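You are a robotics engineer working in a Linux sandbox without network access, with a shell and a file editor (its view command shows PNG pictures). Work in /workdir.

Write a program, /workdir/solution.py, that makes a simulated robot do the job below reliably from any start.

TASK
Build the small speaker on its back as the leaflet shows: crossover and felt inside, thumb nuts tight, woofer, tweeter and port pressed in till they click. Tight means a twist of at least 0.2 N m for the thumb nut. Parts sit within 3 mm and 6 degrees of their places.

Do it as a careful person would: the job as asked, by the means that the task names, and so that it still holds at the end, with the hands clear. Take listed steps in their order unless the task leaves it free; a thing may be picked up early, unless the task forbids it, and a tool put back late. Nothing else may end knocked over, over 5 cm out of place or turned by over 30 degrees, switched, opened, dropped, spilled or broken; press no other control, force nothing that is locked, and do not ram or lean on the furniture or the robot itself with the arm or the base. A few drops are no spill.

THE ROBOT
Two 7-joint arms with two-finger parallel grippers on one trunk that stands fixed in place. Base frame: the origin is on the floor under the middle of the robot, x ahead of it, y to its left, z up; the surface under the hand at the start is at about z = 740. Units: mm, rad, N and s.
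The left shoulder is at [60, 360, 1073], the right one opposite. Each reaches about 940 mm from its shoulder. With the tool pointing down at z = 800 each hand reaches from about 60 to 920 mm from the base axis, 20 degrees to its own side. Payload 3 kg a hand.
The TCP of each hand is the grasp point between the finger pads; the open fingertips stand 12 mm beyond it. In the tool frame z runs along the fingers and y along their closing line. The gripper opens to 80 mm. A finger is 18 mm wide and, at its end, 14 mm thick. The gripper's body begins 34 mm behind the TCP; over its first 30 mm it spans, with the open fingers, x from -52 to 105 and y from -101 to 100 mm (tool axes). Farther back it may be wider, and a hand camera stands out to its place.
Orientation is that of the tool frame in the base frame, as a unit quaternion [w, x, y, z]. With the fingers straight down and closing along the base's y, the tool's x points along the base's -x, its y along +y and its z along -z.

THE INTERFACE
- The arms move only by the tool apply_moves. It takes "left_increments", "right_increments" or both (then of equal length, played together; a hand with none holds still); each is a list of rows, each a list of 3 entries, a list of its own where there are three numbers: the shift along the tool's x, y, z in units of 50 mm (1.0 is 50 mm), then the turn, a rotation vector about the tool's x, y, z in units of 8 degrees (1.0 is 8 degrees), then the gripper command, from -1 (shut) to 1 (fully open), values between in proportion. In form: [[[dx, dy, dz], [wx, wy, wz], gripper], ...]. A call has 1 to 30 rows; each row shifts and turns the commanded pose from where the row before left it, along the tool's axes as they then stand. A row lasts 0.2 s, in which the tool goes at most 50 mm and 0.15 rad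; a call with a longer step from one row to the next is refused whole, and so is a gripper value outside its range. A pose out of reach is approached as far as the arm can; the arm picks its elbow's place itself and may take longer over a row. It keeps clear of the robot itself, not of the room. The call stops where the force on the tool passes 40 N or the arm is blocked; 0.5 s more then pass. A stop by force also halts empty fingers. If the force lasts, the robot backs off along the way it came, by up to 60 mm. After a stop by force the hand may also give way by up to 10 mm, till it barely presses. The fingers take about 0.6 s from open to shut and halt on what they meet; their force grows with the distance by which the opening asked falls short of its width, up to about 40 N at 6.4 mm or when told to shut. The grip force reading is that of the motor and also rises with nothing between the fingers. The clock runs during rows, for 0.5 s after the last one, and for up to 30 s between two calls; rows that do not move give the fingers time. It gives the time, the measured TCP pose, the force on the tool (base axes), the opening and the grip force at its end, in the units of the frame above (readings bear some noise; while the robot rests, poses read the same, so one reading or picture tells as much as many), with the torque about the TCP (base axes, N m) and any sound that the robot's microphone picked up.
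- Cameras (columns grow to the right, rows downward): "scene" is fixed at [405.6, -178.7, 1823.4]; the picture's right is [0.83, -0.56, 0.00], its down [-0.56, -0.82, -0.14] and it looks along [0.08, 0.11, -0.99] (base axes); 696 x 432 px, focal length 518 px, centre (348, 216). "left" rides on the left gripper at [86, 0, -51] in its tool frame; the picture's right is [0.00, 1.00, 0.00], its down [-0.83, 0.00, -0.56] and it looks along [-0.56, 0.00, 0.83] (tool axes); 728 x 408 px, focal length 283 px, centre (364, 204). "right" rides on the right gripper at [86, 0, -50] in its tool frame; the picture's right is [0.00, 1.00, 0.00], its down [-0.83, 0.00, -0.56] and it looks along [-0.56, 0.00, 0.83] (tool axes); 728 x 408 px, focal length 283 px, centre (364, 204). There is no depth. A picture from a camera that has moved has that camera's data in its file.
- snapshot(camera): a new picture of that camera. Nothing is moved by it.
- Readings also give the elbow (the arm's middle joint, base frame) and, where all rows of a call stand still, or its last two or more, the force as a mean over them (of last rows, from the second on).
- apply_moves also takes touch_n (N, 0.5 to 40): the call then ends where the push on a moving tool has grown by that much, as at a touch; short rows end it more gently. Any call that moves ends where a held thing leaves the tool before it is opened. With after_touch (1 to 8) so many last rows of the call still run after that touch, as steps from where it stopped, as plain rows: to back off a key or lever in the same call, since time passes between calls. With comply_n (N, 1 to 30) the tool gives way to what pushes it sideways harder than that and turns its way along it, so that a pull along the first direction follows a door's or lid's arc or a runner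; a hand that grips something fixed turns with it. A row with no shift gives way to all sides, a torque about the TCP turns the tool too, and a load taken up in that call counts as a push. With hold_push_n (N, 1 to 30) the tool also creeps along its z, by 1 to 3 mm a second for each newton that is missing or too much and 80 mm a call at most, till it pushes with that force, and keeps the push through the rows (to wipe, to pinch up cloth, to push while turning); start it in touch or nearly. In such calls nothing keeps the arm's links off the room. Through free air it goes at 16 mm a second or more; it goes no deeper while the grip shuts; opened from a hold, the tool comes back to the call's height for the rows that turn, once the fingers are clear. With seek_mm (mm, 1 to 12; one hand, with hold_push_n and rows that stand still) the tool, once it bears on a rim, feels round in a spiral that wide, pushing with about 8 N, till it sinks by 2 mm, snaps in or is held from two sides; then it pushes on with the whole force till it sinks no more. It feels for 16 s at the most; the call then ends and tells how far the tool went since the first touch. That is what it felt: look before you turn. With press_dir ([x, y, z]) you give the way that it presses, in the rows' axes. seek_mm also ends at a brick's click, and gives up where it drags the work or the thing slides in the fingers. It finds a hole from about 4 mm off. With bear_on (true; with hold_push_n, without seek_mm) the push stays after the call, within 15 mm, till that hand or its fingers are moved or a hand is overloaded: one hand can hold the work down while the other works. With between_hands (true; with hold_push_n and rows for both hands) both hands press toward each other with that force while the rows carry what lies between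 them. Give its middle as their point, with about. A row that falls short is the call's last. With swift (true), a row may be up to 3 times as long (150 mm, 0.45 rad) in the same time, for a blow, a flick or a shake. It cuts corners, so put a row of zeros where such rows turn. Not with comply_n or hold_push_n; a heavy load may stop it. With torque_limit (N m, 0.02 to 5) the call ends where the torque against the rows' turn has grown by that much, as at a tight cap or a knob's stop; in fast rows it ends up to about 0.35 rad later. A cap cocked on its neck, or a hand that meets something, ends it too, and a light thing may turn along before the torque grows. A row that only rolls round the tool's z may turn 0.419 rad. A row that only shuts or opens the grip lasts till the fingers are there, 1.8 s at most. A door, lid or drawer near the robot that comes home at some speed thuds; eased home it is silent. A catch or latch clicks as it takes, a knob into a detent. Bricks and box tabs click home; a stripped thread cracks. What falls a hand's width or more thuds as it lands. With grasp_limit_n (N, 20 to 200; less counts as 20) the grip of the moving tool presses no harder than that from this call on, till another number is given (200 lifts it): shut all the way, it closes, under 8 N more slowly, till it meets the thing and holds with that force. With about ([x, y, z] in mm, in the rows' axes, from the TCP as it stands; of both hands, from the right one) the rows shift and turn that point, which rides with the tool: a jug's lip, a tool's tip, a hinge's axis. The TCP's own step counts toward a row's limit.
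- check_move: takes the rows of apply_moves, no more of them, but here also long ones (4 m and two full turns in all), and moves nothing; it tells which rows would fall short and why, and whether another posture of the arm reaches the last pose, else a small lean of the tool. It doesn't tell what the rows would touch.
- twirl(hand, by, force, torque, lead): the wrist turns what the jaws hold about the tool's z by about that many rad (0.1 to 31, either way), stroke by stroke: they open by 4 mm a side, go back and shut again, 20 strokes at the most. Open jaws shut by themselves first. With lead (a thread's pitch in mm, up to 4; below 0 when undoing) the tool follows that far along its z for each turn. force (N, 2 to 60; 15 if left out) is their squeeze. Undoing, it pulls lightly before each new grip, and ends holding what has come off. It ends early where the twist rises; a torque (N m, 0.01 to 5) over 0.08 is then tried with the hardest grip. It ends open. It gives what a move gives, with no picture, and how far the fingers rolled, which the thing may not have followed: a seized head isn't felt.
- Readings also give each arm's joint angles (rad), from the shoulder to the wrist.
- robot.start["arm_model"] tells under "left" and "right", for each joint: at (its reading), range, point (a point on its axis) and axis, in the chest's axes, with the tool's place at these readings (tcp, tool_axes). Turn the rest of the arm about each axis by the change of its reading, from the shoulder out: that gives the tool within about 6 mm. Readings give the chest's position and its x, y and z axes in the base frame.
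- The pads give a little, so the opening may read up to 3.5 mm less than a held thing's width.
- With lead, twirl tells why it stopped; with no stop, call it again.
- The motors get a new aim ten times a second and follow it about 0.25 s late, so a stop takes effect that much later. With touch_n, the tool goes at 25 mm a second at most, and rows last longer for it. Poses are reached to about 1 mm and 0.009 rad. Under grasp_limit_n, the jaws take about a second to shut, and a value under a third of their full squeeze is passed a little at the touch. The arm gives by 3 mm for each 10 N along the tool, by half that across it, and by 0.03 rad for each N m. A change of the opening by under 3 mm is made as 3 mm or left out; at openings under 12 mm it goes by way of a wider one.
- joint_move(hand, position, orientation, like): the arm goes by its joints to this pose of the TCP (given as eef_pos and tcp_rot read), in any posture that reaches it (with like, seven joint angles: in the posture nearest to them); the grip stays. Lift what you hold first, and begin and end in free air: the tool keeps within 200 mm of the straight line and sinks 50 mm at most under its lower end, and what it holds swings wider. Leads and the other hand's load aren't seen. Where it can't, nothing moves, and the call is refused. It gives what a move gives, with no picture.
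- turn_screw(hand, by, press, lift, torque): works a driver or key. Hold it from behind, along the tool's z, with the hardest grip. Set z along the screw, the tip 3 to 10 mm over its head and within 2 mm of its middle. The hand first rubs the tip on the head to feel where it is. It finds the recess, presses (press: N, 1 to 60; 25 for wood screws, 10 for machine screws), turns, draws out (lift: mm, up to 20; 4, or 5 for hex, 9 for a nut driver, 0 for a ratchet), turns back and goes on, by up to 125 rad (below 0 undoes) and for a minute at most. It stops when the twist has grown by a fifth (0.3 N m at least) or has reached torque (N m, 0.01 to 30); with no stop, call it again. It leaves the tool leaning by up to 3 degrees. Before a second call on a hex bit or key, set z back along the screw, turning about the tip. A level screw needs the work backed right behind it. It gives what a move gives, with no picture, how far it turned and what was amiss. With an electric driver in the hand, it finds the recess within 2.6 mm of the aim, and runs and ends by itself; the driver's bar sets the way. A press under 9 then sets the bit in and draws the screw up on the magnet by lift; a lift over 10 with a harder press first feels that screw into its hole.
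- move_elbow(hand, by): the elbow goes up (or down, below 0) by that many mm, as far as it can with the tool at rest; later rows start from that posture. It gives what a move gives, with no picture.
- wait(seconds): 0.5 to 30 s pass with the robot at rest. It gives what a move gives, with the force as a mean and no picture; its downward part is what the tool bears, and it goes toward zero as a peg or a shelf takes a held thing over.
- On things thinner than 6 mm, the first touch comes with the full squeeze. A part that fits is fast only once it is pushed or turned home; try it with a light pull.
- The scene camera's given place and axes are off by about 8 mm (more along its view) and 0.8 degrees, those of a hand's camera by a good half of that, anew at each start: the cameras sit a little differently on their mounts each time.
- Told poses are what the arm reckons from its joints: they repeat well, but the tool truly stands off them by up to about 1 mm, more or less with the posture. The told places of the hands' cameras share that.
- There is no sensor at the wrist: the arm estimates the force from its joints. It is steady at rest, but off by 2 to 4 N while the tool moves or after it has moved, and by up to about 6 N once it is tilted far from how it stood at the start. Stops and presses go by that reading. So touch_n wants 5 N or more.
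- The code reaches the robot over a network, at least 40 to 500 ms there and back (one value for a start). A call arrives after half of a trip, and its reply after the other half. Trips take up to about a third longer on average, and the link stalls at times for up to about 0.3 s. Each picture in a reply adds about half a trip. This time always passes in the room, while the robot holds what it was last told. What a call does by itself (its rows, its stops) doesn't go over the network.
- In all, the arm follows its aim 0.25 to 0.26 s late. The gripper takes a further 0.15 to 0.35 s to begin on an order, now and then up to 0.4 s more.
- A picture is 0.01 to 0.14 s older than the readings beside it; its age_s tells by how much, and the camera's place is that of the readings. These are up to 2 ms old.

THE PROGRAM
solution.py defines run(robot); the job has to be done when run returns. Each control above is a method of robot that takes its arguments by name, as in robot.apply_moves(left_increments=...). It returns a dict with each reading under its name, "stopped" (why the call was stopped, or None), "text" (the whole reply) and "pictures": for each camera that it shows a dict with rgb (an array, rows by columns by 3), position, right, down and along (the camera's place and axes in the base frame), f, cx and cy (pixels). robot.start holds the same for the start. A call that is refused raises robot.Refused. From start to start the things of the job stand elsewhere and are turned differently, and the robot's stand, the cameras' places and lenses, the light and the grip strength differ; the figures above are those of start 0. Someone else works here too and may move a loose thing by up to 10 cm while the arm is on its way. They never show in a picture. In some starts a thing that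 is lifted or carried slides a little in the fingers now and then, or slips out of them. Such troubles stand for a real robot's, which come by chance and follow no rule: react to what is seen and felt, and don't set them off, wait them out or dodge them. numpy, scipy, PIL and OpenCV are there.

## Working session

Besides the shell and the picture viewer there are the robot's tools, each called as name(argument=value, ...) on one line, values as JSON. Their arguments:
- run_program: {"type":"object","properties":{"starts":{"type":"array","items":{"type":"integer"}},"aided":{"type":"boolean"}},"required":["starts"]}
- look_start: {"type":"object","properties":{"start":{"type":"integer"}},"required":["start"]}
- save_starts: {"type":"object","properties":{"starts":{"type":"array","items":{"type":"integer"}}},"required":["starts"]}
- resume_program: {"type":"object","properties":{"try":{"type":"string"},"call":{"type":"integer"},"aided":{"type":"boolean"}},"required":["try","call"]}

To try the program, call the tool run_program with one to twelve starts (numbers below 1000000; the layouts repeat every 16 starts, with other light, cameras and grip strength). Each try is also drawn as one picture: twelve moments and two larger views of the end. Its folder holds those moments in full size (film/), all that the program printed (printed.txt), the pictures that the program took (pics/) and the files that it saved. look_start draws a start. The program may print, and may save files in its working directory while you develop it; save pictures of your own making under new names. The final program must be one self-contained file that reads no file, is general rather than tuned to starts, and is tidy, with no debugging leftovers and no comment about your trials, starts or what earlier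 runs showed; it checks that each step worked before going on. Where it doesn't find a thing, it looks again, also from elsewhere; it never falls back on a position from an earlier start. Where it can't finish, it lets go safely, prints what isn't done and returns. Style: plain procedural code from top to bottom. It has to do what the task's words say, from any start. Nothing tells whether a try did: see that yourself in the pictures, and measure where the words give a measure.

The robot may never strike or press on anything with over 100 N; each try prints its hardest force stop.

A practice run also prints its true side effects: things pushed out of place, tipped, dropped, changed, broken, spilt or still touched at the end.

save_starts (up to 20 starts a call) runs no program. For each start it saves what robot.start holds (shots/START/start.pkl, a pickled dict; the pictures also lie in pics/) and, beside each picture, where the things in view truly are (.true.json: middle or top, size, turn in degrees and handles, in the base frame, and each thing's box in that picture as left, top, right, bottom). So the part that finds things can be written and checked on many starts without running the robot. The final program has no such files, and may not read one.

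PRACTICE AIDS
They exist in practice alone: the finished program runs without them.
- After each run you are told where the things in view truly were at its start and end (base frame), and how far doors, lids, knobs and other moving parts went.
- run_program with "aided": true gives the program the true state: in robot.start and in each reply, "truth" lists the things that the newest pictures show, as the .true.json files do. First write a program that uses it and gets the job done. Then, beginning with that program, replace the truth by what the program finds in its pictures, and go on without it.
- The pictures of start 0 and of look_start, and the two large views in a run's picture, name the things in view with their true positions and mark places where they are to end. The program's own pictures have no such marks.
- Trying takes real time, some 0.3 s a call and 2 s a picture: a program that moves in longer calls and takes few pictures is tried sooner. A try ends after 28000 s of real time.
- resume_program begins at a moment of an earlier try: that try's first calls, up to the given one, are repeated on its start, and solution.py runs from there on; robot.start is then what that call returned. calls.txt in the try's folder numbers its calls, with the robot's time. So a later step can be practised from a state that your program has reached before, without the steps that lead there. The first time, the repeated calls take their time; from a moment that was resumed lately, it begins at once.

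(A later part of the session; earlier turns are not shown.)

```bash
cd /workdir && cp tmp/final_038.py solution.py && cat tmp/final_038.py | sed -n 1,420p
```

```text
"""Builds the small speaker: crossover, felt, baffle, four thumb nuts, port, woofer and tweeter.

A pose is [x, y, z, yaw, lean along x, lean along y], in mm and degrees. For a hand it gives the TCP, with the
fingers straight down at no lean. For a thing it gives the middle of its foot, standing upright at no lean.
"""
from itertools import permutations

import cv2
import numpy as np
from scipy.optimize import least_squares
from scipy.spatial.transform import Rotation as Rot

TABLE = 740.0
DOWN = np.diag([-1.0, 1.0, -1.0])
SHOULDER = {'left': np.array([60.0, 360, 1073]), 'right': np.array([60.0, -360, 1073])}
PARK = {'left': [430, 380, 1050], 'right': [570, -370, 1030]}
CAM_AT = {'left': np.array([86.1, 0.1, -49.8]), 'right': np.array([86.1, -0.2, -50.8])}
CAM_AXES = Rot.from_euler('zy', [90, -34.12], degrees=True).as_matrix()

STATE = {}    # the robot, its last reply and the part in hand
AT = {}       # each hand's commanded pose
GAP = {}      # each hand's commanded opening
MOUNT = {}    # how each hand camera sits on its mount
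TONE = {}     # each hand camera's black level and colour of the table
THINGS = []   # the speaker and all that is loose: name, pose x, and whether that pose is in doubt
FITTED = []   # names of the parts that are in the speaker
TURNED = {}   # how far the nut on each stud has been turned


# ---------------------------------------------------------------- shapes
# A shape is (x, y, half length in x, half length in y, corner radius); a solid adds its foot and top.

def disc(radius, x=0, y=0):
    return x, y, 0, 0, radius


BOX = (0, 0, 62, 98, 0)
STUDS = [(47, 83), (-47, -83), (-47, 83), (47, -83)]
SOLIDS = {
    'nut': [disc(12.3) + (4, 14), disc(7) + (0, 4)],
    'port': [disc(15.5) + (28, 36), disc(10) + (0, 28)],
    'tweeter': [disc(21) + (16, 24), disc(14) + (0, 16)],
    'woofer': [disc(29) + (30, 38), disc(19.5) + (0, 30)],
    'crossover': [(0, 0, 35, 22, 0, 0, 1.6), disc(12) + (1.6, 28), (0, 17, 12, 3, 0, 1.6, 7), (0, -17, 12, 3, 0, 1.6, 7)],
    'felt': [(0, 0, 25, 30, 3, 0, 26)],
    'baffle': [BOX + (0, 9)],
    'cabinet': [BOX + (0, 12), (0, 104, 25, 6, 0, 20, 55)] + [(x, 0, 4, 98, 0, 0, 78) for x in (58, -58)]
    + [(0, y, 62, 4, 0, 0, 78) for y in (94, -94)] + [(*s, 6, 6, 0, 0, 78) for s in STUDS] + [disc(4, *s) + (78, 100) for s in STUDS],
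    'speaker': [BOX + (0, 87), (0, 104, 25, 6, 0, 20, 55)] + [disc(12.3, *s) + (87, 101) for s in STUDS],
    'rest': [(0, -21, 50, 61, 0, 0, 22)],
    'rack': [(0, 0, 95, 125, 0, 0, 22), (0, 33, 60, 62, 18, 22, 75), (0, 33, 0, 62, 22, 75, 119)],
    'leaflet': [(0, 123 + z * 0.113, 210, 123 - z * 0.464, 0, z - 3, z) for z in range(3, 265, 3)],
}

# Edges that show in a picture: shape, height, and the side of the shape on which they show.
ALL, NEAR, FAR = 0, 1, -1
HOLES = {'woofer': disc(24.4, 0, -44), 'port': disc(11.6, 0, 12.2), 'tweeter': disc(16.5, 0, 58)}
EDGES = {
    'crossover': [((0, 0, 35, 22, 0), 1.6, FAR), ((0, 0, 35, 22, 0), 0.5, NEAR), (disc(12.3), 27.4, ALL),
                  (disc(2.2, 27), 1, ALL), (disc(2.2, -27), 1, ALL)],
    'felt': [((0, 0, 27.2, 32.2, 0), 24.6, FAR), ((0, 0, 27.2, 32.2, 0), 1.2, NEAR)],
    'baffle': [(BOX, 9, FAR), (BOX, 0, NEAR)] + [(hole, z, side) for hole in HOLES.values() for z, side in ((9, NEAR), (0, FAR))],
    'cabinet': [(BOX, 77.6, ALL), (BOX, 2.4, NEAR), ((0, 0, 54, 90, 0), 77.6, ALL),
                (disc(4.5, 27, 46), 16, NEAR), (disc(4.5, -27, 46), 16, NEAR)],
}
WIRED_EDGES = EDGES['cabinet'][:3] + [((0, 46, 35, 22, 0), 17, ALL), (disc(12.3, 0, 46), 43.4, ALL)]
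SUNK_FELT_EDGES = [((0, 0, 27.2, 32.2, 0), 25, ALL)]

# Radius and height of the rims of the round parts, from foot to top, and their tilt when they lie on their side.
PROFILES = {'nut': [(2.7, 0), (6.6, 0), (7, 4), (12.2, 4), (12.2, 14), (2.8, 14)],
            'port': [(9.4, 0), (10.6, 28), (15.3, 28), (15.3, 35.6), (12.5, 36)],
            'tweeter': [(14.4, 0), (15.6, 16), (20.9, 16), (20.6, 23.5), (8, 21.2)],
            'woofer': [(18.8, 0), (23.6, 30), (28.8, 30), (28, 38), (24, 38), (19.5, 36.3), (7.6, 31.3)],
            'stud': [(2.9, 0), (2.9, 10.8), (2.1, 11.8)]}
LYING = {'nut': 90, 'port': 79, 'tweeter': 68, 'woofer': 72}

# Colours that tell a thing: tint, height, shape, band of distances from the shape's edge, weight.
LOOKS = {
    'nut': [('yellow', 14, disc(12), -7, 0, 0.7), ('yellow', 2, disc(10), -5, 0, 0.3), ('yellow', 10, disc(12), 5, 13, -1)],
    'port': [('red', 36, disc(15), -5, 0, 0.7), ('red', 10, disc(8), -9, 0, 0.3), ('red', 30, disc(15), 6, 16, -1)],
    'tweeter': [('grey', 22, disc(20), -8, 0, 1), ('grey', 20, disc(21), 6, 16, -1)],
    'woofer': [('yellow', 38, disc(28), -4, 0, 0.5), ('yellow', 33, disc(18), -10, 0, 0.6),
               ('yellow', 38, disc(22), -2, 1, -0.1), ('yellow', 34, disc(29), 6, 16, -1)],
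    'upturned woofer': [('yellow', 8, disc(29), -5, 0, 1), ('yellow', 8, disc(29), 6, 16, -1), ('yellow', 38, disc(17), -99, 0, -0.5)],
    'crossover': [('green', 1, (0, 0, 35, 22, 0), -8, 0, 1.5), ('green', 1, (0, 0, 35, 22, 0), 3, 11, -1)],
    'felt': [('white', z, (0, 0, 28, 33, 0), *band) for z in (0, 26) for band in ((-12, 0, 0.7), (3, 13, -0.7))],
    'baffle': [('grey', 9, BOX, -14, 0, 1), ('grey', 9, BOX, 4, 16, -0.6),
               ('grey', 4, disc(18, 0, -44), -99, 0, -0.2), ('grey', 9, disc(25, 0, -44), 1, 9, 0.1),
               ('grey', 4, disc(11, 0, 58), -99, 0, -0.1), ('grey', 9, disc(17, 0, 58), 1, 9, 0.1)],
    'cabinet': [('brown', z, BOX, *band) for z in (2, 78) for band in ((-12, 0, 0.8), (3, 15, -0.7))]
    + [('white', 16, disc(5, x, y), -9, 0, y / 400) for x in (27, -27) for y in (46, -46)],
    'rack': [('brown', 10, (0, 0, 95, 125, 0), -12, 0, 1.6), ('brown', 10, (0, 0, 95, 125, 0), 6, 20, -1.6)],
    'leaflet': [('white', 8, (0, 5, 206, 3, 0), -9, 0, 0.6), ('white', 0, (0, -12, 206, 8, 0), -9, 0, -0.6)]
    + [('white', z, (s * x, z * 0.577, 6, 6, 0), -9, 0, w) for z in (10, 60, 110) for s in (1, -1) for x, w in ((203, 0.1), (217, -0.1))],
}

# The turn after which a thing looks the same again; round things are not listed.
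PERIOD = {'crossover': 180, 'felt': 180, 'baffle': 360, 'cabinet': 360}

# Grips: height of the TCP over the foot for fitting, height of the gripped waist, opening, width held.
GRIPS = {'crossover': (30, 22, 45, 23.4), 'felt': (28, 15, 76, 55.0), 'baffle': (6, 6, 78, 60.6), 'nut': (14.5, 10, 45, 23.3),
         'port': (42, 32, 50, 29.1), 'woofer': (44, 34, 78, 56.4), 'tweeter': (30, 20, 62, 40.5)}

# Where each part's foot ends, in the cabinet's frame.
SEATS = {'crossover': (0, 46, 16), 'felt': (0, -44, 12), 'baffle': (0, 0, 78),
         'port': (0, 12.2, 59), 'woofer': (0, -44, 57), 'tweeter': (0, 58, 71)}

THREAD = 2115   # how far a nut surely turns before it seats


# ---------------------------------------------------------------- geometry

def turn(vector):
    return Rot.from_rotvec(np.radians(vector)).as_matrix()


def wrap(angle, period=360):
    return (angle + period / 2) % period - period / 2


def ramp(value, zero, one):
    return np.clip((value - zero) / (one - zero), 0, 1)


def unit(vectors):
    return vectors / (np.linalg.norm(vectors, axis=-1, keepdims=True) + 1e-9)


def pose(position, yaw=0.0):
    return np.r_[position, yaw, 0, 0].astype(float)


def at_height(q, z):
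    return np.r_[q[:2], z, q[3:]]


def tilt(q):
    return np.hypot(q[..., 4], q[..., 5])


def attitude(q):
    return turn(q[..., [5, 4, 3]] * [1, -1, 0]) @ turn(q[..., 3:4] * [0, 0, 1])


def axes(q):
    return attitude(q) @ DOWN


def as_pose(position, rotation, near):
    """The pose with this attitude whose yaw lies within half a turn of near."""
    up = rotation[..., 2]
    lean = -unit(up[..., :2]) * np.degrees(np.arctan2(np.hypot(up[..., :1], up[..., 1:2]), up[..., 2:]))
    upright = turn(lean[..., [1, 0, 0]] * [-1, 1, 0]) @ rotation
    yaw = near + wrap(np.degrees(np.arctan2(upright[..., 1, 0], upright[..., 0, 0])) - near)
    return np.concatenate([position, yaw[..., None], lean], -1)


def place(x, points):
    return np.asarray(points, float) @ attitude(x).T + x[:3]


def carried(q, before, after):
    """The pose q, taken along by something that moves from before to after."""
    spin = attitude(after) @ attitude(before).T
    position = after[..., :3] + (spin @ (q[..., :3, None] - before[:3, None]))[..., 0]
    return as_pose(position, spin @ attitude(q), q[..., 3] + after[..., 3] - before[3])


def apart(a, b):
    return np.linalg.norm(a[..., :2] - b[..., :2], axis=-1)


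def grid(x0, x1, y0, y1, z, step):
    return np.stack(np.meshgrid(np.arange(x0, x1, step), np.arange(y0, y1, step), [z], indexing='ij'), -1)[:, :, 0]


def contour(shape, z, step=3.0):
    """Points on the sides of a rectangle or a circle, and their outward normals."""
    x, y, hx, hy, r = shape
    if hx:
        points, normals = [], []
        for n, out, along in (((1, 0), hx, hy), ((-1, 0), hx, hy), ((0, 1), hy, hx), ((0, -1), hy, hx)):
            t = np.linspace(1.5 - along, along - 1.5, int(np.clip(2 * along / step, 2, 24)))
            points.append(np.multiply(n, out + r) + np.outer(t, (-n[1], n[0])))
            normals.append([n] * len(t))
        points, normals = np.vstack(points), np.vstack(normals)
    else:
        a = np.linspace(0, 2 * np.pi, int(np.clip(9 * r / step, 12, 48)), endpoint=False)
        normals = np.c_[np.cos(a), np.sin(a)]
        points = normals * r
    return np.c_[points + [x, y], np.full(len(points), z)], np.c_[normals, np.zeros(len(points))]


def rim(shape, z):
    """The corners of a polygon round a shape."""
    x, y, hx, hy, r = shape
    a = np.radians(np.arange(7.5, 360, 15))
    return np.c_[x + np.sign(np.cos(a)) * hx + r * np.cos(a), y + np.sign(np.sin(a)) * hy + r * np.sin(a), np.full(24, z)]


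def corners(name, x):
    return place(x, np.vstack([rim(s[:5], z) for s in SOLIDS[name] for z in s[5:]]))


def footprint(name, x):
    """The outline of each of a thing's solids seen from above, at the height of its top."""
    for s in SOLIDS[name]:
        points = place(x, np.vstack([rim(s[:5], z) for z in s[5:]]))
        hull = cv2.convexHull(points[:, :2].astype(np.float32))[:, 0]
        yield np.c_[hull, np.full(len(hull), points[:, 2].max())]


def outside(shape, points):
    """Level distance of points from a shape's edge, negative within it."""
    x, y, hx, hy, r = shape
    a, b = abs(points[..., 0] - x) - hx, abs(points[..., 1] - y) - hy
    return np.hypot(np.maximum(a, 0), np.maximum(b, 0)) + np.minimum(np.maximum(a, b), 0) - r


def cheapest(cost, low, high, count):
    """The row of numbers within bounds that costs least, by a random search that closes in."""
    dice = np.random.default_rng(0)
    choices = dice.uniform(low, high, (count, len(low)))
    for spread in 0.1, 0.07, 0.05, 0.03, 0.02, 0.01, 0.01:
        leaders = choices[np.argsort(cost(choices))[:20]]
        followers = np.repeat(leaders, 15, 0) + dice.normal(0, spread, (300, len(low))) * np.subtract(high, low)
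        choices = np.vstack([leaders, np.clip(followers, low, high)])
    return leaders[0]


# ---------------------------------------------------------------- moving

def other(hand):
    return 'left' if hand == 'right' else 'right'


def reading(hand, what):
    return STATE['reply'][f'{hand}_{what}']


def measured(hand):
    tool = Rot.from_quat(np.roll(reading(hand, 'tcp_rot'), -1)).as_matrix()
    return as_pose(np.array(reading(hand, 'eef_pos')), tool @ DOWN, AT[hand][3] if hand in AT else 0)


def play(hand, rows, **options):
    """Runs rows of (shift, turn) in mm and degrees; returns why they stopped, or None."""
    rows = [[[float(v) / 50 for v in shift], [float(v) / 8 for v in spin], GAP[hand] / 40 - 1] for shift, spin in rows]
    for i in range(0, len(rows), 30):
        STATE['reply'] = STATE['robot'].apply_moves(**{hand + '_increments': rows[i:i + 30]}, **options)
        sounds = ' '.join(line for line in STATE['reply']['text'].split('\n') if line.startswith('heard'))
        STATE['clicked'] |= 'snap' in sounds or 'click' in sounds
        if STATE['reply']['stopped']:
            break
    return STATE['reply']['stopped']


def arrive(hand, q, stopped):
    """Notes where the hand is after a move to q; returns why it didn't get there, or None."""
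    off = np.linalg.norm(measured(hand)[:3] - q[:3]) > 4
    AT[hand] = measured(hand) if stopped or off else np.array(q, float)
    return stopped or ('out of reach' if off and 'out of reach' in STATE['reply']['text'] else None)


def go(hand, *path, step=40.0, back_off=True, **options):
    """Moves straight through the given poses; returns why it stopped, or None. An arm that is blocked backs off."""
    poses = [AT[hand]]
    for q in path:
        d = q - poses[-1]
        n = max(1, int(np.ceil(max(np.linalg.norm(d[:3]) / step, (abs(d[3]) + tilt(d)) / 8))))
        poses += list(np.linspace(poses[-1], q, n + 1)[1:])
    rows = [(axes(a).T @ (b - a)[:3], np.degrees(Rot.from_matrix(axes(a).T @ axes(b)).as_rotvec())) for a, b in zip(poses, poses[1:])]
    stopped = arrive(hand, poses[-1], play(hand, rows, **options))
    if back_off and 'blocked' in (stopped or ''):
        reached = np.linalg.norm(poses - AT[hand], axis=1).argmin()
        go(hand, poses[max(reached - 4, 0)], back_off=False)
    return stopped


def need(condition, trouble):
    if not condition:
        raise RuntimeError(trouble)


def move(hand, *path, **options):
    """A move that has to get through."""
    stopped = go(hand, *path, **options)
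    need(not stopped, f'a move of the {hand} hand ended early: {stopped}')


def wrist(q):
    return q[..., :3] - 207 * axes(q)[..., 2]


def bearing(hand, point):
    return np.degrees(np.arctan2(point[..., 1] - SHOULDER[hand][1], point[..., 0] - SHOULDER[hand][0]))


def travel(hand, *path):
    """Moves through free air, then brings the elbow back over the arm: it wanders aside, toward the wall."""
    stopped = go(hand, *path)
    q, joints = path[-1], np.array(reading(hand, 'joint angles'))
    need(not stopped or stopped == 'out of reach' and min(q[2], AT[hand][2]) > 990, f'the {hand} hand did not get through: {stopped}')
    ahead = np.radians(bearing(hand, wrist(q))) * (1 if hand == 'right' else -1)
    if stopped or abs(joints[0] - ahead) > 0.2:
        joints[[0, 2]] = ahead, 0
        try:
            STATE['reply'] = STATE['robot'].joint_move(hand=hand, position=q[:3].tolist(), like=joints.tolist(),
                                                       orientation=np.roll(Rot.from_matrix(axes(q)).as_quat(), 1).tolist())
            need(not arrive(hand, q, STATE['reply']['stopped']), f'the {hand} elbow met something')
        except STATE['robot'].Refused as reason:
            need(not stopped, f'the {hand} hand did not get through: {reason}')


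def roll(hand, yaw, rate, **options):
    n = max(1, int(np.ceil(abs(yaw - AT[hand][3]) / rate)))
    rows = [((0, 0, 0), (0, 0, (AT[hand][3] - yaw) / n))] * n
    return arrive(hand, np.r_[AT[hand][:3], yaw, AT[hand][4:]], play(hand, rows, **options))


def stay(hand, rows=1, **options):
    return play(hand, [((0, 0, 0), (0, 0, 0))] * rows, **options)


def grip(hand, gap):
    GAP[hand] = gap
    arrive(hand, AT[hand], stay(hand))
    return reading(hand, 'grip_width')


def lower(hand, z, slack=3, touch=9):
    """Goes down gently to z or to a touch; returns whether it came within slack of z.
    The force reading drifts, so a touch higher up counts only when it comes twice at one height."""
    last = np.inf
    while True:
        stopped = go(hand, at_height(AT[hand], z), step=5, touch_n=touch)
        reached = measured(hand)[2]
        if reached < z + slack or reached > last - 3 or stopped and 'as was asked' not in stopped:
            return reached < z + slack
        last = AT[hand][2] = reached
        move(hand, at_height(AT[hand], reached + 4))


def descend(hand, z, slack=3):
    """A gentle way down that has to get through. Later moves count from where the hand has truly settled."""
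    need(lower(hand, z, slack), f"the {hand} hand did not get down: {STATE['reply']['stopped']}")
    AT[hand][:3] = measured(hand)[:3]


def rise(hand):
    """Goes straight up to where the hand and its load pass over everything but the leaflets."""
    z = 900 + 1.5 * tilt(AT[hand])
    if AT[hand][2] < z:
        move(hand, at_height(AT[hand], z), step=20)


def park(hand):
    rise(hand)
    if np.linalg.norm(AT[hand] - pose(PARK[hand])) > 20:
        travel(hand, at_height(AT[hand], max(AT[hand][2], 1000)), pose(PARK[hand]))


# ---------------------------------------------------------------- cameras

def project(view, points):
    q = (points - view['p']) @ view['R']
    return q[..., :2] / np.maximum(q[..., 2:], 1.0) * view['f'] + view['c']


def sample(image, uv):
    flat = np.asarray(uv, np.float32).reshape(-1, 2)
    rows = np.zeros((-(-len(flat) // 1024) * 1024, 2), np.float32)
    rows[:len(flat)] = flat
    out = cv2.remap(image, rows.reshape(-1, 1024, 2), None, cv2.INTER_LINEAR, borderMode=cv2.BORDER_REPLICATE)
    return out.reshape((-1,) + image.shape[2:])[:len(flat)].reshape(uv.shape[:-1] + image.shape[2:])


def smoothed(pictures):
    """The mean of some pictures, and for each pixel the faintest step that is more than grain or shading."""
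    image = cv2.GaussianBlur(np.mean([p['rgb'] for p in pictures], 0, np.float32), (0, 0), 0.8)
    grain = np.percentile(np.linalg.norm(np.diff(image[::4], axis=1), axis=2), 30)
    light = cv2.blur(image.mean(2), (5, 5))
    return dict(image=image, faint=3.75 * grain + 0.03 * (light - light.min()) + 0.1)


def edge_normals(view, points, tangents):
    uv = project(view, points)
    along = unit(project(view, points + 0.1 * tangents) - uv)
    return uv, along, along[..., ::-1] * [-1, 1]


def nearest_edges(view, points, tangents, span):
    """The strongest edge within span pixels across each model point: its place, normal and weight."""
    uv, along, across = edge_normals(view, points, tangents)
    s = np.arange(-span - 1, span + 1.01, 0.25)
    line = uv[:, None] + across[:, None] * s[:, None]
    profile = sum(sample(view['image'], line + k * along[:, None]) for k in range(-2, 3)) / 5
    slope = np.linalg.norm(profile[:, 6:] - profile[:, :-6], axis=2)
    i = slope[:, 1:-1].argmax(1) + 1
    a, b, c = (slope[np.arange(len(uv)), i + k] for k in (-1, 0, 1))
    offset = s[i + 3] + np.clip((a - c) / np.minimum(a - 2 * b + c, -1e-6), -1, 1) / 8
    strength = b / sample(view['faint'], uv)
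    return uv + across * offset[:, None], across, ((b >= a) & (b >= c) & (strength > 1)) * np.minimum(strength / 3.5, 1)


def mounted(hand, mount, picture):
    """A hand camera in its tool's frame."""
    skew = turn(mount[3:])
    return dict(p=skew @ (CAM_AT[hand] + mount[:3]), R=skew @ CAM_AXES, f=picture['f'],
                c=np.array([picture['cx'], picture['cy']]) - 0.5)


def calibrate(hand, pictures):
    """Finds how the camera sits on its mount from the edges of the wide open fingertips."""
    mean = smoothed(pictures)
    sides = [((8.13, 2, 10.4), (8.13, 8.5, 10.4), 6), ((8.13, 9.45, 10.4), (8.13, 9.56, -5.35), 9),
             ((8.13, 7.95, -5.35), (-8.13, 7.9, -5.35), 8), ((-8.13, 8, -5.35), (-8.13, 2, -5.35), 6)]
    points = np.vstack([a + np.outer(np.linspace(0.15, 0.85, n), np.subtract(b, a)) for a, b, n in sides]) + [0.6, 40, -0.5]
    tangents = np.vstack([[np.subtract(b, a) / 10] * n for a, b, n in sides])
    points, tangents = np.vstack([points, points * [1, -1, 1]]), np.vstack([tangents, tangents * [-1, 1, -1]])
```

```bash
cd /workdir && cat b_see.py
```

```text
# ---------------------------------------------------------------- cameras

def project(view, points):
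    q = (points - view['p']) @ view['R']
    return q[..., :2] / np.maximum(q[..., 2:], 1.0) * view['f'] + view['c']


def sample(image, uv):
    flat = np.asarray(uv, np.float32).reshape(-1, 2)
    rows = np.zeros((-(-len(flat) // 1024) * 1024, 2), np.float32)
    rows[:len(flat)] = flat
    out = cv2.remap(image, rows.reshape(-1, 1024, 2), None, cv2.INTER_LINEAR, borderMode=cv2.BORDER_REPLICATE)
    return out.reshape((-1,) + image.shape[2:])[:len(flat)].reshape(uv.shape[:-1] + image.shape[2:])


def smoothed(pictures):
    """The mean of some pictures, and for each pixel the faintest step that is more than grain or shading."""
    image = cv2.GaussianBlur(np.mean([p['rgb'] for p in pictures], 0, np.float32), (0, 0), 0.8)
    grain = np.percentile(np.linalg.norm(np.diff(image[::4], axis=1), axis=2), 30)
    light = cv2.blur(image.mean(2), (5, 5))
    return dict(image=image, faint=3.75 * grain + 0.03 * (light - light.min()) + 0.1)


def edge_normals(view, points, tangents):
    uv = project(view, points)
    along = unit(project(view, points + 0.1 * tangents) - uv)
    return uv, along, along[..., ::-1] * [-1, 1]


def nearest_edges(view, points, tangents, span):
    """The strongest edge within span pixels across each model point: its place, normal and weight."""
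    uv, along, across = edge_normals(view, points, tangents)
    s = np.arange(-span - 1, span + 1.01, 0.25)
    line = uv[:, None] + across[:, None] * s[:, None]
    profile = sum(sample(view['image'], line + k * along[:, None]) for k in range(-2, 3)) / 5
    slope = np.linalg.norm(profile[:, 6:] - profile[:, :-6], axis=2)
    i = slope[:, 1:-1].argmax(1) + 1
    a, b, c = (slope[np.arange(len(uv)), i + k] for k in (-1, 0, 1))
    offset = s[i + 3] + np.clip((a - c) / np.minimum(a - 2 * b + c, -1e-6), -1, 1) / 8
    strength = b / sample(view['faint'], uv)
    return uv + across * offset[:, None], across, ((b >= a) & (b >= c) & (strength > 1)) * np.minimum(strength / 3.5, 1)


def mounted(hand, mount, picture):
    """A hand camera in its tool's frame."""
    skew = turn(mount[3:])
    return dict(p=skew @ (CAM_AT[hand] + mount[:3]), R=skew @ CAM_AXES, f=picture['f'],
                c=np.array([picture['cx'], picture['cy']]) - 0.5)


def calibrate(hand, pictures):
    """Finds how the camera sits on its mount from the edges of the wide open fingertips."""
    mean = smoothed(pictures)
    sides = [((8.13, 2, 10.4), (8.13, 8.5, 10.4), 6), ((8.13, 9.45, 10.4), (8.13, 9.56, -5.35), 9),
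             ((8.13, 7.95, -5.35), (-8.13, 7.9, -5.35), 8), ((-8.13, 8, -5.35), (-8.13, 2, -5.35), 6)]
    points = np.vstack([a + np.outer(np.linspace(0.15, 0.85, n), np.subtract(b, a)) for a, b, n in sides]) + [0.6, 40, -0.5]
    tangents = np.vstack([[np.subtract(b, a) / 10] * n for a, b, n in sides])
    points, tangents = np.vstack([points, points * [1, -1, 1]]), np.vstack([tangents, tangents * [-1, 1, -1]])
    view = mounted(hand, np.zeros(6), pictures[0])
    light = np.log(cv2.GaussianBlur(mean['image'].mean(2), (0, 0), 1) + 10)
    slope = np.dstack([cv2.Sobel(light, -1, 1, 0), cv2.Sobel(light, -1, 0, 1)])
    steps = np.arange(-15, 15.1, 0.75)
    shifts = np.stack(np.meshgrid(steps, steps, steps), -1).reshape(-1, 1, 3)
    contrast = (sample(slope, project(view, points - shifts)) * edge_normals(view, points, tangents)[2]).sum(2)
    mount = np.r_[shifts[np.clip(contrast, -1, 1).mean(1).argmin(), 0], 0, 0, 0]
    for span in (3, 2, 1.5):
        uv, across, weight = nearest_edges(dict(mounted(hand, mount, pictures[0]), **mean), points, tangents, span)
        mount = least_squares(
            lambda m: np.r_[((project(mounted(hand, m, pictures[0]), points) - uv) * across).sum(1) * weight, m[3:] * 1.5],
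            mount, loss='cauchy', f_scale=0.5).x
    MOUNT[hand] = mount


def hide(view, points):
    """Marks the part of the picture that these points enclose as not to be used."""
    points = points[(points - view['p']) @ view['R'][:, 2] > 5]
    if len(points):
        cv2.fillConvexPoly(view['open'], cv2.convexHull(project(view, points).round().astype(np.int32)), 0)


def masked(views, things):
    """Copies of the views with these things marked as not to be used."""
    views = [dict(view, open=view['open'].copy()) for view in views]
    for view in views:
        for thing in things:
            hide(view, corners(thing['name'], thing['x']))
    return views


def as_view(hand, picture, gap):
    """A picture with its camera's true place, the tool's pose, and the fingers masked out."""
    told = Rot.from_matrix(np.array([picture['right'], picture['down'], picture['along']]).T).as_matrix()
    tool = told @ CAM_AXES.T
    tcp = np.array(picture['position']) - tool @ CAM_AT[hand]
    view = dict(mounted(hand, MOUNT[hand], picture), tcp=tcp, tool=tool, **smoothed([picture]))
    view['open'] = np.pad(np.ones(np.subtract(view['image'].shape[:2], 8), np.float32), 4)
    for side in (1, -1):
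        for section in (((-1, 12), (16, 12), (16, -7), (-1, -7)), ((6, -5), (18, -5), (30, -28), (17, -28))):
            hide(view, np.array([[x, side * (gap / 2 + y), z] for x in (-12, 12) for y, z in section]))
    view.update(p=tcp + tool @ view['p'], R=tool @ view['R'])
    return view


def log_colours(image, black):
    return np.log(np.maximum(image - black, 0) + 8).astype(np.float32)


def learn_tone(hand, views):
    black = 0.85 * np.percentile([v['image'][::2, ::2] for v in views], 0.2, axis=(0, 1, 2))
    top = grid(350, 800, -430, 150, TABLE, 10)
    seen = np.vstack([sample(v['image'], project(v, top))[sample(v['open'], project(v, top)) > 0.99] for v in views])
    seen = log_colours(seen, black)
    TONE[hand] = black, np.median(seen - seen[:, 1:2], 0) + np.median(seen[:, 1])


def add_tints(hand, view):
    """Adds a map for each tint, judged against the colour of the table."""
    colour = log_colours(view['image'], TONE[hand][0]) - TONE[hand][1]
    r, b, light = colour[..., 0] - colour[..., 1], colour[..., 2] - colour[..., 1], colour.mean(2)
    view.update(yellow=ramp(-b - np.maximum(r, 0), 0.2, 0.35) * ramp(r, -0.3, -0.15),
                red=ramp(r, 0.45, 0.65),
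                green=ramp(-r - b, 0.15, 0.4) * ramp(-r, 0.3, 0.5),
                grey=ramp(b - r, 0.25, 0.4) * ramp(light, 0.15, -0.1) * ramp(r, -0.6, -0.45),
                white=ramp(b - r, 0.13, 0.23) * ramp(light, -0.4, -0.1) * ramp(b - r, 0.55, 0.45),
                brown=ramp(r + 0.55 * b, 0.05, 0.13) * ramp(r, 0.65, 0.45))
    return view


def snap(hand):
    reply = STATE['robot'].snapshot(camera=hand)
    keep(hand, reply)  #dev
    return reply['pictures'][hand]


def look(hand):
    return add_tints(hand, as_view(hand, snap(hand), reading(hand, 'grip_width')))


# ---------------------------------------------------------------- finding things

def evidence(views, tint, points):
    """How much of a tint the views show at these points."""
    total = sum(sample(np.dstack([v[tint] * v['open'], v['open']]), project(v, points)) for v in views)
    return total[..., 0] / (total[..., 1] + 0.05)


def search(name, views, area, foot, yaws, step=2.0):
    """The pose in the area (x0, x1, y0, y1) at which the colours match the thing best, and a score near 1 for a match."""
    size = max(np.hypot(abs(s[0]) + s[2], abs(s[1]) + s[3]) + s[4] + far for _, _, s, _, far, _ in LOOKS[name])
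    n = int(size / step) + 1
    border = n * step
    field = grid(area[0] - border, area[1] + border, area[2] - border, area[3] + border, foot, step)
    patch = grid(-border, border + 0.1, -border, border + 0.1, 0, step)
    maps = {(tint, z): evidence(views, tint, field + [0, 0, z]) for tint, z in {layer[:2] for layer in LOOKS[name]}}
    best = (None, -np.inf)
    for yaw in yaws:
        local, kernels = patch @ turn([0, 0, yaw]), dict.fromkeys(maps, 0)
        for tint, z, shape, near, far, weight in LOOKS[name]:
            d = outside(shape, local)
            band = ramp(d, near - step / 2, near + step / 2) * ramp(d, far + step / 2, far - step / 2)
            kernels[tint, z] = kernels[tint, z] + weight * band / band.sum()
        score = sum(cv2.matchTemplate(maps[k], kernels[k].astype(np.float32), cv2.TM_CCORR) for k in maps)
        if score.max() > best[1]:
            i, j = np.unravel_index(score.argmax(), score.shape)
            best = pose(field[i + n, j + n], yaw), score.max()
    return best


def around(x, within):
    return x[0] - within, x[0] + within + 0.1, x[1] - within, x[1] + within + 0.1


def round_outline(name, x, view):
    """Points on the rims and flanks of a round part that face a view, in the part's frame, and their tangents."""
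    profile = np.array(PROFILES[name])
    eye = (view['p'] - x[:3]) @ attitude(x)
    points, normals = map(np.vstack, zip(*[contour(disc(r), z) for r, z in profile]))
    wall = np.vstack([np.linspace(a, b, int(max(b[1] - a[1], 0) / 2) + 2)[1:-1] for a, b in zip(profile, profile[1:])])
    flank = wall @ [unit(np.cross([0, 0, 1], eye)), [0, 0, 1]]
    points = np.vstack([points, flank, flank * [-1, -1, 1]])
    tangents = np.vstack([np.cross([0, 0, 1], normals), np.tile([0, 0, 1], (2 * len(wall), 1))])
    section = np.vstack([profile, profile[::-1] * [-1, 1]]) * 5 + [0, 10]
    solid = cv2.erode(cv2.fillPoly(np.zeros((250, 250), np.float32), [np.int32(section)], 1), np.ones((5, 5)))
    sight = points[:, None] + unit(eye - points)[:, None] * np.arange(1, 60.0)[:, None]
    shows = sample(solid, np.dstack([np.hypot(sight[..., 0], sight[..., 1]), sight[..., 2]]) * 5 + [0, 10]).max(1) < 0.5
    return points[shows], tangents[shows]


def outline(name, x, view):
    """Points on a thing's edges that face a view, in the thing's frame, and their tangents."""
    if name not in EDGES:
        return round_outline(name, x, view)
    edges = EDGES[name]
    if name == 'cabinet' and 'crossover' in FITTED:
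        edges = WIRED_EDGES
    elif name == 'felt' and in_cabinet(x):
        edges = SUNK_FELT_EDGES
    eye = (view['p'] - x[:3]) @ attitude(x)
    found = []
    for shape, z, side in edges:
        points, normals = contour(shape, z)
        ray = unit(eye - points)
        shows = side * (ray * normals).sum(1) >= 0
        sight = points[:, None] + ray[:, None] * np.arange(2, 110, 2.0)[:, None]
        for s in SOLIDS[name] if name != 'baffle' else []:
            shows &= ~((outside(s[:5], sight) < -0.8) & (sight[..., 2] > s[5] + 0.8) & (sight[..., 2] < s[6] - 0.8)).any(1)
        found.append(np.c_[points, np.cross([0, 0, 1], normals)][shows])
    return np.hsplit(np.vstack(found), 2)


def visible_outline(name, x, view):
    """The part of the outline that lies in the picture and isn't masked."""
    points, tangents = outline(name, x, view)
    shows = sample(view['open'], project(view, place(x, points))) > 0.99
    return points[shows], tangents[shows]


def fit(name, views, guess, spans=(5, 3, 2), loose=False):
    """Refines a thing's pose on its edges, with loose also its height and lean; returns it and the share of edges that match."""
    x = np.array(guess, float)
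    free = np.eye(6)[[True, True, loose, name in PERIOD, loose, loose]]
    for span in spans:
        seen = []
        for view in views:
            points, tangents = visible_outline(name, x, view)
            if len(points) >= 12:
                seen.append((view, points, *nearest_edges(view, place(x, points), tangents @ attitude(x).T, span)))
        if not seen:
            return x, 0.0
        weight = np.hstack([edges[-1] for edges in seen])

        def miss(y):
            return np.hstack([((project(view, place(y, points)) - uv) * across).sum(1) for view, points, uv, across, _ in seen])

        x = x + least_squares(lambda d: np.r_[miss(x + d @ free) * weight, d * 0.1], np.zeros(len(free)), loss='cauchy', f_scale=span / 4).x @ free
    return x, np.mean((abs(miss(x)) < 1.2) & (weight > 0.3))


def find(name, view, guess, within=24, least=0.5):
    """The pose of a thing that should be about at guess, or None if its edges and colours score under least.
    The less clear its colours are, the better its edges have to match elsewhere to show that it has moved."""
    yaws = guess[3] + np.arange(-30, 31, 3) if name in PERIOD else [guess[3]]
    rough, score = search(name, [view], around(guess, within), guess[2], yaws)
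    nearby = [guess + pose(turn([0, 0, guess[3] + a]) @ [7, 0, 0]) for a in range(0, 360, 45) if name in PERIOD]
    fits = [fit(name, [view], start, (8, 5, 3, 2)) for start in (guess, np.r_[rough[:4], guess[4:]], *nearby)]
    support = np.array([match * len(visible_outline(name, x, view)[0]) for x, match in fits])
    support[1:] *= min(0.86, 0.3 + score)
    x, match = fits[support.argmax()]
    note('find', name, x[:4], 'from guess', (x - guess)[:4], 'score %.2f match %.2f' % (score, match), 'err', off_truth(name, x))  #dev
    return x if match > 0.33 and match + score / 2 > least and apart(x, guess) < within - 2 else None


def flat_pose(name, views, guess):
    """The pose of a flat part that may lie at any height and somewhat aslant."""
    yaws = np.arange(0, PERIOD[name], 6)
    levels = [search(name, views, around(guess, 45), foot, yaws, 3) for foot in np.arange(TABLE, TABLE + 101, 11)]
    starts = [x + [0, 0, 0, 0, *lean] for x, _ in sorted(levels, key=lambda level: -level[1])[:3]
              for lean in ((0, 0), (13, 0), (-13, 0), (0, 13), (0, -13))]
    return max((fit(name, views, x, (10, 6, 3, 2), loose=True) for x in starts), key=lambda result: result[1])[0]


def green_miss(views, poses):
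    """A cost for poses of the crossover: the less, the more green its board covers and the less of anything else."""
    board = grid(-32.5, 35, -20, 22, 1, 5).reshape(-1, 3)
    frames = attitude(poses).transpose(0, 2, 1)
    lowest = poses[:, 2] + (corners('crossover', np.zeros(6))[:96:3] @ frames)[..., 2].min(1) - TABLE
    total = np.maximum(-2 - lowest, 0) / 30 + np.maximum(lowest - 3, 0) / 300
    for view in views:
        sight = view['p'] - poses[:, :3]
        area = (unit(sight) * frames[:, 2]).sum(1, keepdims=True) * 200 ** 2 / (sight ** 2).sum(1, keepdims=True)
        green = sample(view['green'] - (1 - view['green']) * view['open'], project(view, poses[:, None, :3] + board @ frames))
        total -= (green * np.where(outside(disc(13), board) < 0, -area, abs(area))).mean(1)
    return total


def crossover_pose(views, guess):
    """The pose of the crossover, which may have toppled over an edge of its board or onto its coil."""
    def toppled(choices):
        ahead, tip, across = np.radians(choices[..., 3:4]), choices[..., 4:5], choices[..., 5:]
        return np.concatenate([choices[..., :3], choices[..., 3:4] + across, tip * np.cos(ahead), tip * np.sin(ahead)], -1)

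    lows = [np.r_[guess[:2] - 40, TABLE + 10, ahead, 90, across - 20] for ahead in range(0, 360, 90) for across in (0, 90)]
    starts = [toppled(cheapest(lambda c: green_miss(views, toppled(c)), low, low + [80, 80, 50, 90, 90, 40], 3000)) for low in lows]
    options = np.array([flat_pose('crossover', views, guess)] + [fit('crossover', views, x, (6, 4, 3, 2), loose=True)[0] for x in starts])
    DEBUG[:] = green_miss(views, options), options  #dev
    x = options[(green_miss(views, options) + 0.15 * (tilt(options) > 50)).argmin()]
    if tilt(x) < 165:
        return x
    long_side = attitude(x)[:, 0]
    heading = np.degrees(np.arctan2(long_side[1], long_side[0]))
    return toppled(np.r_[x[:3], wrap(heading, 90), 179, heading - wrap(heading, 90)])


def edge_directions(view, centre):
    """For the pixels round a centre, cosine and sine of twice the angle across their edge, near 1 in size on a clear one."""
    colour = np.log(view['image'] + 15)
    u, v = cv2.Sobel(colour, -1, 1, 0) / 8, cv2.Sobel(colour, -1, 0, 1) / 8
    strongest = cv2.dilate((u * u + v * v).sum(2), np.ones((3, 3))) + 0.001
    field = np.dstack([(u * u - v * v).sum(2), 2 * (u * v).sum(2)]) * (view['open'] / strongest)[..., None]
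    return sample(field, centre + np.dstack(np.meshgrid(np.arange(-140, 141), np.arange(-140, 141))))


def round_pose(name, views, guess):
    """The pose of a round part that may lie any way up, by trying its outline in many attitudes, or None."""
    middle = np.array([0, 0, SOLIDS[name][0][6] / 2])
    shifts = np.stack([grid(-40, 41, -40, 41, z, 1.5) for z in range(-21, 22, 3)]).reshape(-1, 3)
    centres = [project(view, guess[:3] + middle).round() for view in views]
    fields = [edge_directions(view, centre) for view, centre in zip(views, centres)]
    results = []
    for tip, handicap in (0, 0), (35, 0.04), (LYING[name], 0), (135, 0.04), (180, 0):
        options = []
        for a in np.radians(range(0, 360, 12) if tip % 180 else [0]):
            x = np.r_[guess[:3], 0, tip * np.cos(a), tip * np.sin(a)]
            x[:3] += np.r_[(guess[:3] - place(x, middle))[:2], guess[2] - corners(name, x)[:, 2].min()]
            lowest = guess[2] + shifts[:, 2] - TABLE
            score = -10 * (lowest < -4) - 0.03 * (lowest > 4) - handicap
            for view, field, centre in zip(views, fields, centres):
                points, tangents = round_outline(name, x, view)
                uv, _, across = edge_normals(view, place(x, points), tangents @ attitude(x).T)
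                column, row = np.round(uv - project(view, place(x, middle)) + 70).astype(int).clip(0, 140).T
                template = np.zeros((141, 141, 2), np.float32)
                np.add.at(template, (row, column), np.c_[across[:, 0] ** 2 - across[:, 1] ** 2, 2 * across[:, 0] * across[:, 1]])
                match = cv2.dilate(cv2.matchTemplate(field, template, cv2.TM_CCORR), np.ones((5, 5))) - 0.3 * len(uv)
                score = score + sample(match, project(view, place(x, middle) + shifts) - centre + 70) / (25 * middle[2])
            options.append((score.max(), x + pose(shifts[score.argmax()])))
        score, x = max(options, key=lambda option: option[0])
        x, match = fit(name, views, x, (4, 3, 2), loose=True)
        results.append((score + match, x))
    DEBUG[:] = results  #dev
    score, x = max(results, key=lambda result: result[0])
    return x if score > 0.45 else None


def swivel(before, after, x, stud):
    """How far the speaker at x has turned clockwise about a stud between two views."""
    pivot = pose(place(x, (*stud, 87)))
    walls, normals = map(np.vstack, zip(*[contour(BOX, z, 1.5) for z in np.arange(0, 86, 1.5)]))
    facing = (unit((after['p'] - x[:3]) @ attitude(x) - walls) * normals).sum(1) > 0.15
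    points = place(x, np.vstack([grid(-66, 66, -102, 102, 87, 1.5).reshape(-1, 3), walls[facing]]))
    points = points[abs(apart(points, pivot) - 70) < 40] - pivot[:3]
    before, after = masked([before, after], [dict(name='nut', x=pose(place(x, (*s, 87)))) for s in STUDS])

    def seen(view, angle):
        uv = project(view, place(pose(pivot[:3], -angle), points))
        return np.where(sample(view['open'], uv) > 0.99, np.log(sample(view['image'], uv).mean(1) + 10), np.nan)

    angles = np.arange(-4, 10, 0.5)
    changes = seen(before, 0) - np.array([seen(after, angle) for angle in angles])
    return angles[np.nanmean(abs(changes - np.nanmedian(changes, 1, keepdims=True)), 1).argmin()]
```

```bash
cd /workdir && cat c_plan.py
```

```text
# ---------------------------------------------------------------- planning

def named(*names):
    return [t for t in THINGS if t['name'] in names]


def without(thing, things):
    return [t for t in things if t is not thing]


def small_parts():
    return named('crossover', 'felt', 'nut', 'port', 'woofer', 'tweeter')


def big_things():
    return named('cabinet', 'speaker', 'baffle', 'rest', 'rack', 'leaflet')


def speaker():
    """The cabinet, which goes by the name of speaker once it is closed."""
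    return named('cabinet', 'speaker')[0]


def on_speaker(point, yaw=0):
    """A pose given in the cabinet's frame."""
    return pose(place(speaker()['x'], point), speaker()['x'][3] + yaw)


def gap_to(thing, points):
    """Level distance of points from a thing."""
    local = (points[..., :3] - thing['x'][:3]) @ turn([0, 0, thing['x'][3]])
    return np.min([outside(s[:5], local) for s in SOLIDS[thing['name']][:2]], 0)


def in_cabinet(x):
    return gap_to(speaker(), x) < -8 and x[2] < TABLE + 50


def distance_field(things, centre, half):
    """Signed distances from the things, in 3 mm cells over a square of the table."""
    origin = np.r_[centre[:2] - half, TABLE]
    heights = np.full((int(half / 1.5) + 1,) * 2, -99, np.float32)
    tops = [top - origin for t in things for top in footprint(t['name'], t['x'])]
    for top in sorted(tops, key=lambda points: points[0, 2]):
        cv2.fillPoly(heights, [(top[:, 1::-1] / 3 * 16).round().astype(np.int32)], top[0, 2], shift=4)
    layers = []
    for z in range(0, 291, 3):
        solid = (heights > z).astype(np.uint8)
        level = cv2.distanceTransform(1 - solid, cv2.DIST_L2, 3) - cv2.distanceTransform(solid, cv2.DIST_L2, 3)
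        level = 3 * np.clip(level, -30, 30) + 1.5 * solid
        layers.append(np.where(solid, np.maximum(level, z - heights), np.minimum(level - 1, z - heights)))
    return np.dstack(layers), origin


def hand_points(gap):
    """Points on the fingers and on the body of a hand, in the tool's frame."""
    fingers = [((0, s * (gap + thick) / 2, 9, thick / 2, 0), z) for s in (1, -1) for thick, z in ((15, 12), (17, 2), (21, -8), (26, -20))]
    palm = [((0, 0, half, 100, 0), z) for half, z in ((15, -34), (18, -44), (21, -58), (26, -80))]
    camera = [((-40, 0, 13, 17, 0), -45), ((-40, 0, 13, 17, 0), -70), ((66, 0, 37, 17, 0), -44), ((73, 0, 45, 17, 0), -64), ((73, 0, 45, 17, 0), -88)]
    wrist = [(disc(48), z) for z in (-105, -135, -170, -205)]
    return [np.vstack([contour(shape, z, step)[0] for shape, z in part]) for part, step in ((fingers, 6), (palm + camera + wrist, 12))]


def forearm_points(hand, poses):
    """The middles of balls, 50 mm in radius, that fill the forearm's end. It bulges toward the other arm,
    but where the fingers point along the forearm the bulge may swing round, and is taken to hang down."""
    z, joint = axes(poses)[..., 2], wrist(poses)
    along = unit((joint - SHOULDER[hand]) * [1, 1, 0])
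    for _ in range(3):
        out = unit(along - z * (along * z).sum(1, keepdims=True))
        arm = joint - 88 * out - SHOULDER[hand]
        length = np.linalg.norm(arm, axis=1, keepdims=True)
        pitch = np.arcsin(arm[:, 2:] / length) - np.arccos(np.minimum((length ** 2 + 47600) / (786 * length), 1)) - 0.21
        along = unit(arm * [1, 1, 0]) * np.cos(pitch) + [0, 0, 1] * np.sin(pitch)
    in_line = ramp((along * z).sum(1, keepdims=True), 0.9, 0.96)
    bulge = unit(np.cross(z, out) * (1 if hand == 'left' else -1) + 2 * in_line * unit(z * z[:, 2:] - [0, 0, 1]))
    return np.stack([SHOULDER[hand] + arm + bulge * aside - along * back for aside, back in ((0, 0), (45, 0), (85, 0), (65, 80))], 1)


def clearance(field, hand, poses, gap):
    """How far hand and forearm stay from the things at each pose, and all but the fingers from the table."""
    distances, origin = field

    def distance(points):
        cells = np.clip((points - origin) / 3 + 0.5, 0, np.subtract(distances.shape, 1)).astype(int)
        return distances[cells[..., 0], cells[..., 1], cells[..., 2]].min(1)

    fingers, body = (poses[:, None, :3] + points @ axes(poses).transpose(0, 2, 1) for points in hand_points(gap))
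    forearm = forearm_points(hand, poses)
    return np.min([distance(fingers), distance(body), distance(forearm) - 55, forearm[..., 2].min(1) - TABLE - 55,
                   2 * (body[..., 2].min(1) - TABLE - 3)], 0)


def stretch(hand, q):
    """The distance from the shoulder to the wrist, and how far the hand is rolled."""
    arm = ((q[..., :3] - SHOULDER[hand])[..., None] * axes(q)).sum(-2) - [0, 0, 207]
    rough = q[..., 3] - bearing(hand, q)
    return (np.hypot(arm[..., 2], np.hypot(arm[..., 0], arm[..., 1]) - 88),
            rough + wrap(np.degrees(np.arctan2(-arm[..., 1], -arm[..., 0])) - rough))


def within_reach(hand, q):
    """The pose q, drawn back toward the shoulder as far as the arm's length calls for."""
    back = pose(5 * unit((SHOULDER[hand] - wrist(q)) * [1, 1, 0]))
    while stretch(hand, q)[0] > 705:
        q = q + back
    return q


def strain(hand, q):
    """A cost for poses near the arm's limits, over 50 beyond them.
    The arm also has to stay off the parked hand, and the right one off the wall."""
    length, rolled = stretch(hand, q)
    if hand == 'left':
        beyond = np.maximum(-204 - rolled, rolled - 112)
    else:
        beyond = np.max([-112 - rolled, q[..., 3] - np.minimum(115, 250 + q[..., 1] / 2), -450 - wrist(q)[..., 1]], 0)
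    arm = np.linspace((wrist(q) + SHOULDER[hand]) / 2, wrist(q), 4)
    across = 165 - abs(wrist(q)[..., 1] - SHOULDER[other(hand)][1])
    beyond = np.max([beyond, across, length - 715, 210 - apart(arm, np.array(PARK[other(hand)])).min(0)], 0)
    cramped = np.maximum(300 + 5 * np.minimum(tilt(q), 40) - length, 0)
    return np.maximum(length - 698, 0) / 4 + cramped / 5 + abs(rolled) / 100 + (beyond > 0) * (50 + beyond)


def worth_of(room):
    return np.minimum(2 * room, 4 + 0.6 * np.minimum(room, 12))


def fitting_grasp(thing, things):
    """The best upright grasp by the right hand from which the part can be fitted: worth, hand, pose, clearance."""
    name, x = thing['name'], thing['x']
    height, _, gap, _ = GRIPS[name]
    yaws = x[3] + 90 + np.arange(-720, 720, 90 if name == 'crossover' else 180) if name in PERIOD else np.arange(-120, 120, 5)
    poses = np.array([pose(x[:3] + [0, 0, height], yaw) for yaw in yaws])
    room = clearance(distance_field(without(thing, things), x, 180), 'right', poses, gap)
    worth = worth_of(room) - strain('right', poses)
    return worth.max(), 'right', poses[worth.argmax()], room[worth.argmax()]


def slanted_poses(thing, choices):
    """Grasps for choices of yaw, lean ahead, lean aside and shift off the middle, and a cost for each.
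    The choices tell how the hand stands once the part is turned upright."""
    name, x = thing['name'], thing['x']
    yaw, lean, cant, shift = choices.T
    ahead = np.c_[np.cos(np.radians(yaw)), np.sin(np.radians(yaw))]
    poses = np.c_[ahead * shift[:, None], np.zeros(len(yaw)), yaw, ahead * lean[:, None] + ahead[:, ::-1] * [-1, 1] * cant[:, None]]
    waist = SOLIDS[name][0][6] / 2 if thing.get('cramped') else GRIPS[name][1]
    poses = carried(poses, np.zeros(6), np.r_[place(x, (0, 0, waist)), 0, x[4:] - righted(thing)[4:]])
    tools = axes(poses)
    poses[:, :3] -= tools[:, :, 2] * (4 + tilt(poses)[:, None] / 16)
    lowest = poses[:, 2] + (tools[:, 2] @ hand_points(GRIPS[name][2])[0].T).min(1)
    lift = np.maximum(0, corners(name, x)[:, 2].min() + 2.5 - lowest)
    poses[:, 2] = np.maximum(poses[:, 2] + lift, (TABLE + 49) * in_cabinet(x))
    askew = abs(wrap(yaw - x[3], 90)) if name == 'felt' else 0
    return poses, np.maximum(abs(lean), tilt(poses)) / 10 + abs(cant) / 4 + abs(shift) / 12 + lift / 3 + np.maximum(lift - 8, 0) + askew / 6 + 50 * (askew > 20)


def any_grasp(thing, things):
    """The best grasp by either hand at any slant, to put a part somewhere handier: worth, hand, pose, clearance."""
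    field = distance_field(without(thing, things), thing['x'], 330)
    gap, shift = GRIPS[thing['name']][2], 22 * (thing['name'] == 'felt')
    back, forth = (52, 24) if tilt(thing['x']) > 20 else (60, 28)
    best = []
    for hand in SHOULDER:
        def cost(choices):
            poses, costs = slanted_poses(thing, choices)
            costs = costs + strain(hand, poses) + 500
            likely = np.argsort(costs)[:max(60, (costs < 550).sum())][:2000]
            costs[likely] -= worth_of(clearance(field, hand, poses[likely], gap)) + 500
            return costs

        choice = cheapest(cost, [-245, -back, -12, -shift], [120, forth, 12, shift], 4000)[None]
        poses = slanted_poses(thing, choice)[0]
        best.append((-cost(choice)[0], hand, poses[0], clearance(field, hand, poses, gap)[0]))
    return max(best, key=lambda grasp: grasp[0])


def righted(thing):
    """A part's pose on the table when it has been turned upright as far as one grasp can, or not at all if it lies cramped."""
    x = thing['x']
    angle = 0 if thing.get('cramped') else 76 if tilt(x) > 125 else 68
    x = np.r_[x[:4], x[4:] * max(0, 1 - angle / max(tilt(x), 1))]
    return at_height(x, x[2] + TABLE - corners(thing['name'], x)[:, 2].min())


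def free_spot(thing, hand, grasp, things):
    """The hand's pose that sets a part down in the clear, within the right hand's reach."""
    spots = grid(400, 720, -400, 170, TABLE, 15).reshape(-1, 3)
    space = np.min([gap_to(t, spots) - 40 * (t['name'] in ('cabinet', 'speaker', 'rack', 'leaflet')) for t in things], 0)
    fitting = np.c_[spots + [0, 0, 20], np.zeros((len(spots), 3))]
    base = np.minimum(space, 75) - apart(spots, thing['x']) / 25 - np.maximum(abs(stretch('right', fitting)[0] - 525) - 145, 0)
    field = distance_field(things, np.array([560, -110]), 450)
    grasp = carried(grasp, thing['x'], righted(thing))
    best = []
    for angle in range(-90, 91, 15):
        poses = carried(grasp, pose([*thing['x'][:2], TABLE]), np.c_[spots, np.tile([angle, 0, 0], (len(spots), 1))])
        worth = base - 5 * strain(hand, poses) - abs(angle) / 30
        likely = np.argsort(-worth)[:100]
        worth = worth[likely] + 4 * np.minimum(clearance(field, hand, poses[likely], GRIPS[thing['name']][2]), 14)
        best.append((worth.max(), poses[likely[worth.argmax()]]))
    return max(best, key=lambda spot: spot[0])[1]


def way_round(hand, start, end):
    """The poses through which to carry a part so that it passes over the speaker as little as can be."""
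    x = speaker()['x']
    level = ((end[:3] - x[:3]) @ attitude(x))[1]
    stops = [place(x, (side, along, 0)) for side in (105, -105) for along in (140, level, -140)]
    stops = [q for q in (np.r_[stop[:2], end[2:]] for stop in stops) if strain(hand, q) < 50]

    def cost(way):
        legs = zip([start, *way], [*way, end])
        return sum(15 + apart(a, b) * (1 + 12 * np.mean(gap_to(speaker(), np.linspace(a, b, 40)) < 20)) for a, b in legs)

    return [*min((way for n in range(4) for way in permutations(stops, n)), key=cost), end]


def sweep(cabinet, goal):
    return [dict(name='cabinet', x=x) for x in np.linspace(cabinet['x'], goal, 5)]


def cabinet_goal():
    """Where the cabinet should stand, so that its studs are in reach and no part is stuck behind it,
    and the parts that are in the way of that."""
    cabinet = speaker()
    fixed = without(cabinet, big_things())
    stuck = [t for t in small_parts() if fitting_grasp(t, big_things())[0] < 4 and any_grasp(t, big_things())[3] < 5]
    options = []
    for back, aside in [(0, 0)] + [(back, aside) for back in range(25, 176, 25) for aside in (0, -30, 30)]:
        goal = cabinet['x'] + pose([-back, aside, 0])
        way = sweep(cabinet, goal)
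        studs = np.array([pose(place(goal, (*s, 100))) for s in STUDS])
        bumps = back and any(gap_to(t, place(w['x'], contour(BOX, 0)[0])).min() < 8 for t in fixed for w in way)
        in_way = [t for t in small_parts() if back and min(gap_to(w, t['x']) for w in way) < min(65, gap_to(cabinet, t['x']) - 5)]
        cost = back / 40 + abs(aside) / 40 + 2 * len(in_way) + 3 * (back > 0) + max(0, stretch('right', studs)[0].max() - 690)
        options.append((cost + 500 * bumps + 30 * sum(any(t is s for s in stuck) for t in in_way), goal, in_way))
    best = (np.inf,)
    for cost, goal, in_way in sorted(options, key=lambda option: option[0])[:10]:
        if cost < best[0]:
            cost += sum(25 for t in stuck if any_grasp(t, fixed + [dict(name='cabinet', x=goal)])[3] < 5)
            best = min(best, (cost, goal, in_way), key=lambda option: option[0])
    return best[1:]
```

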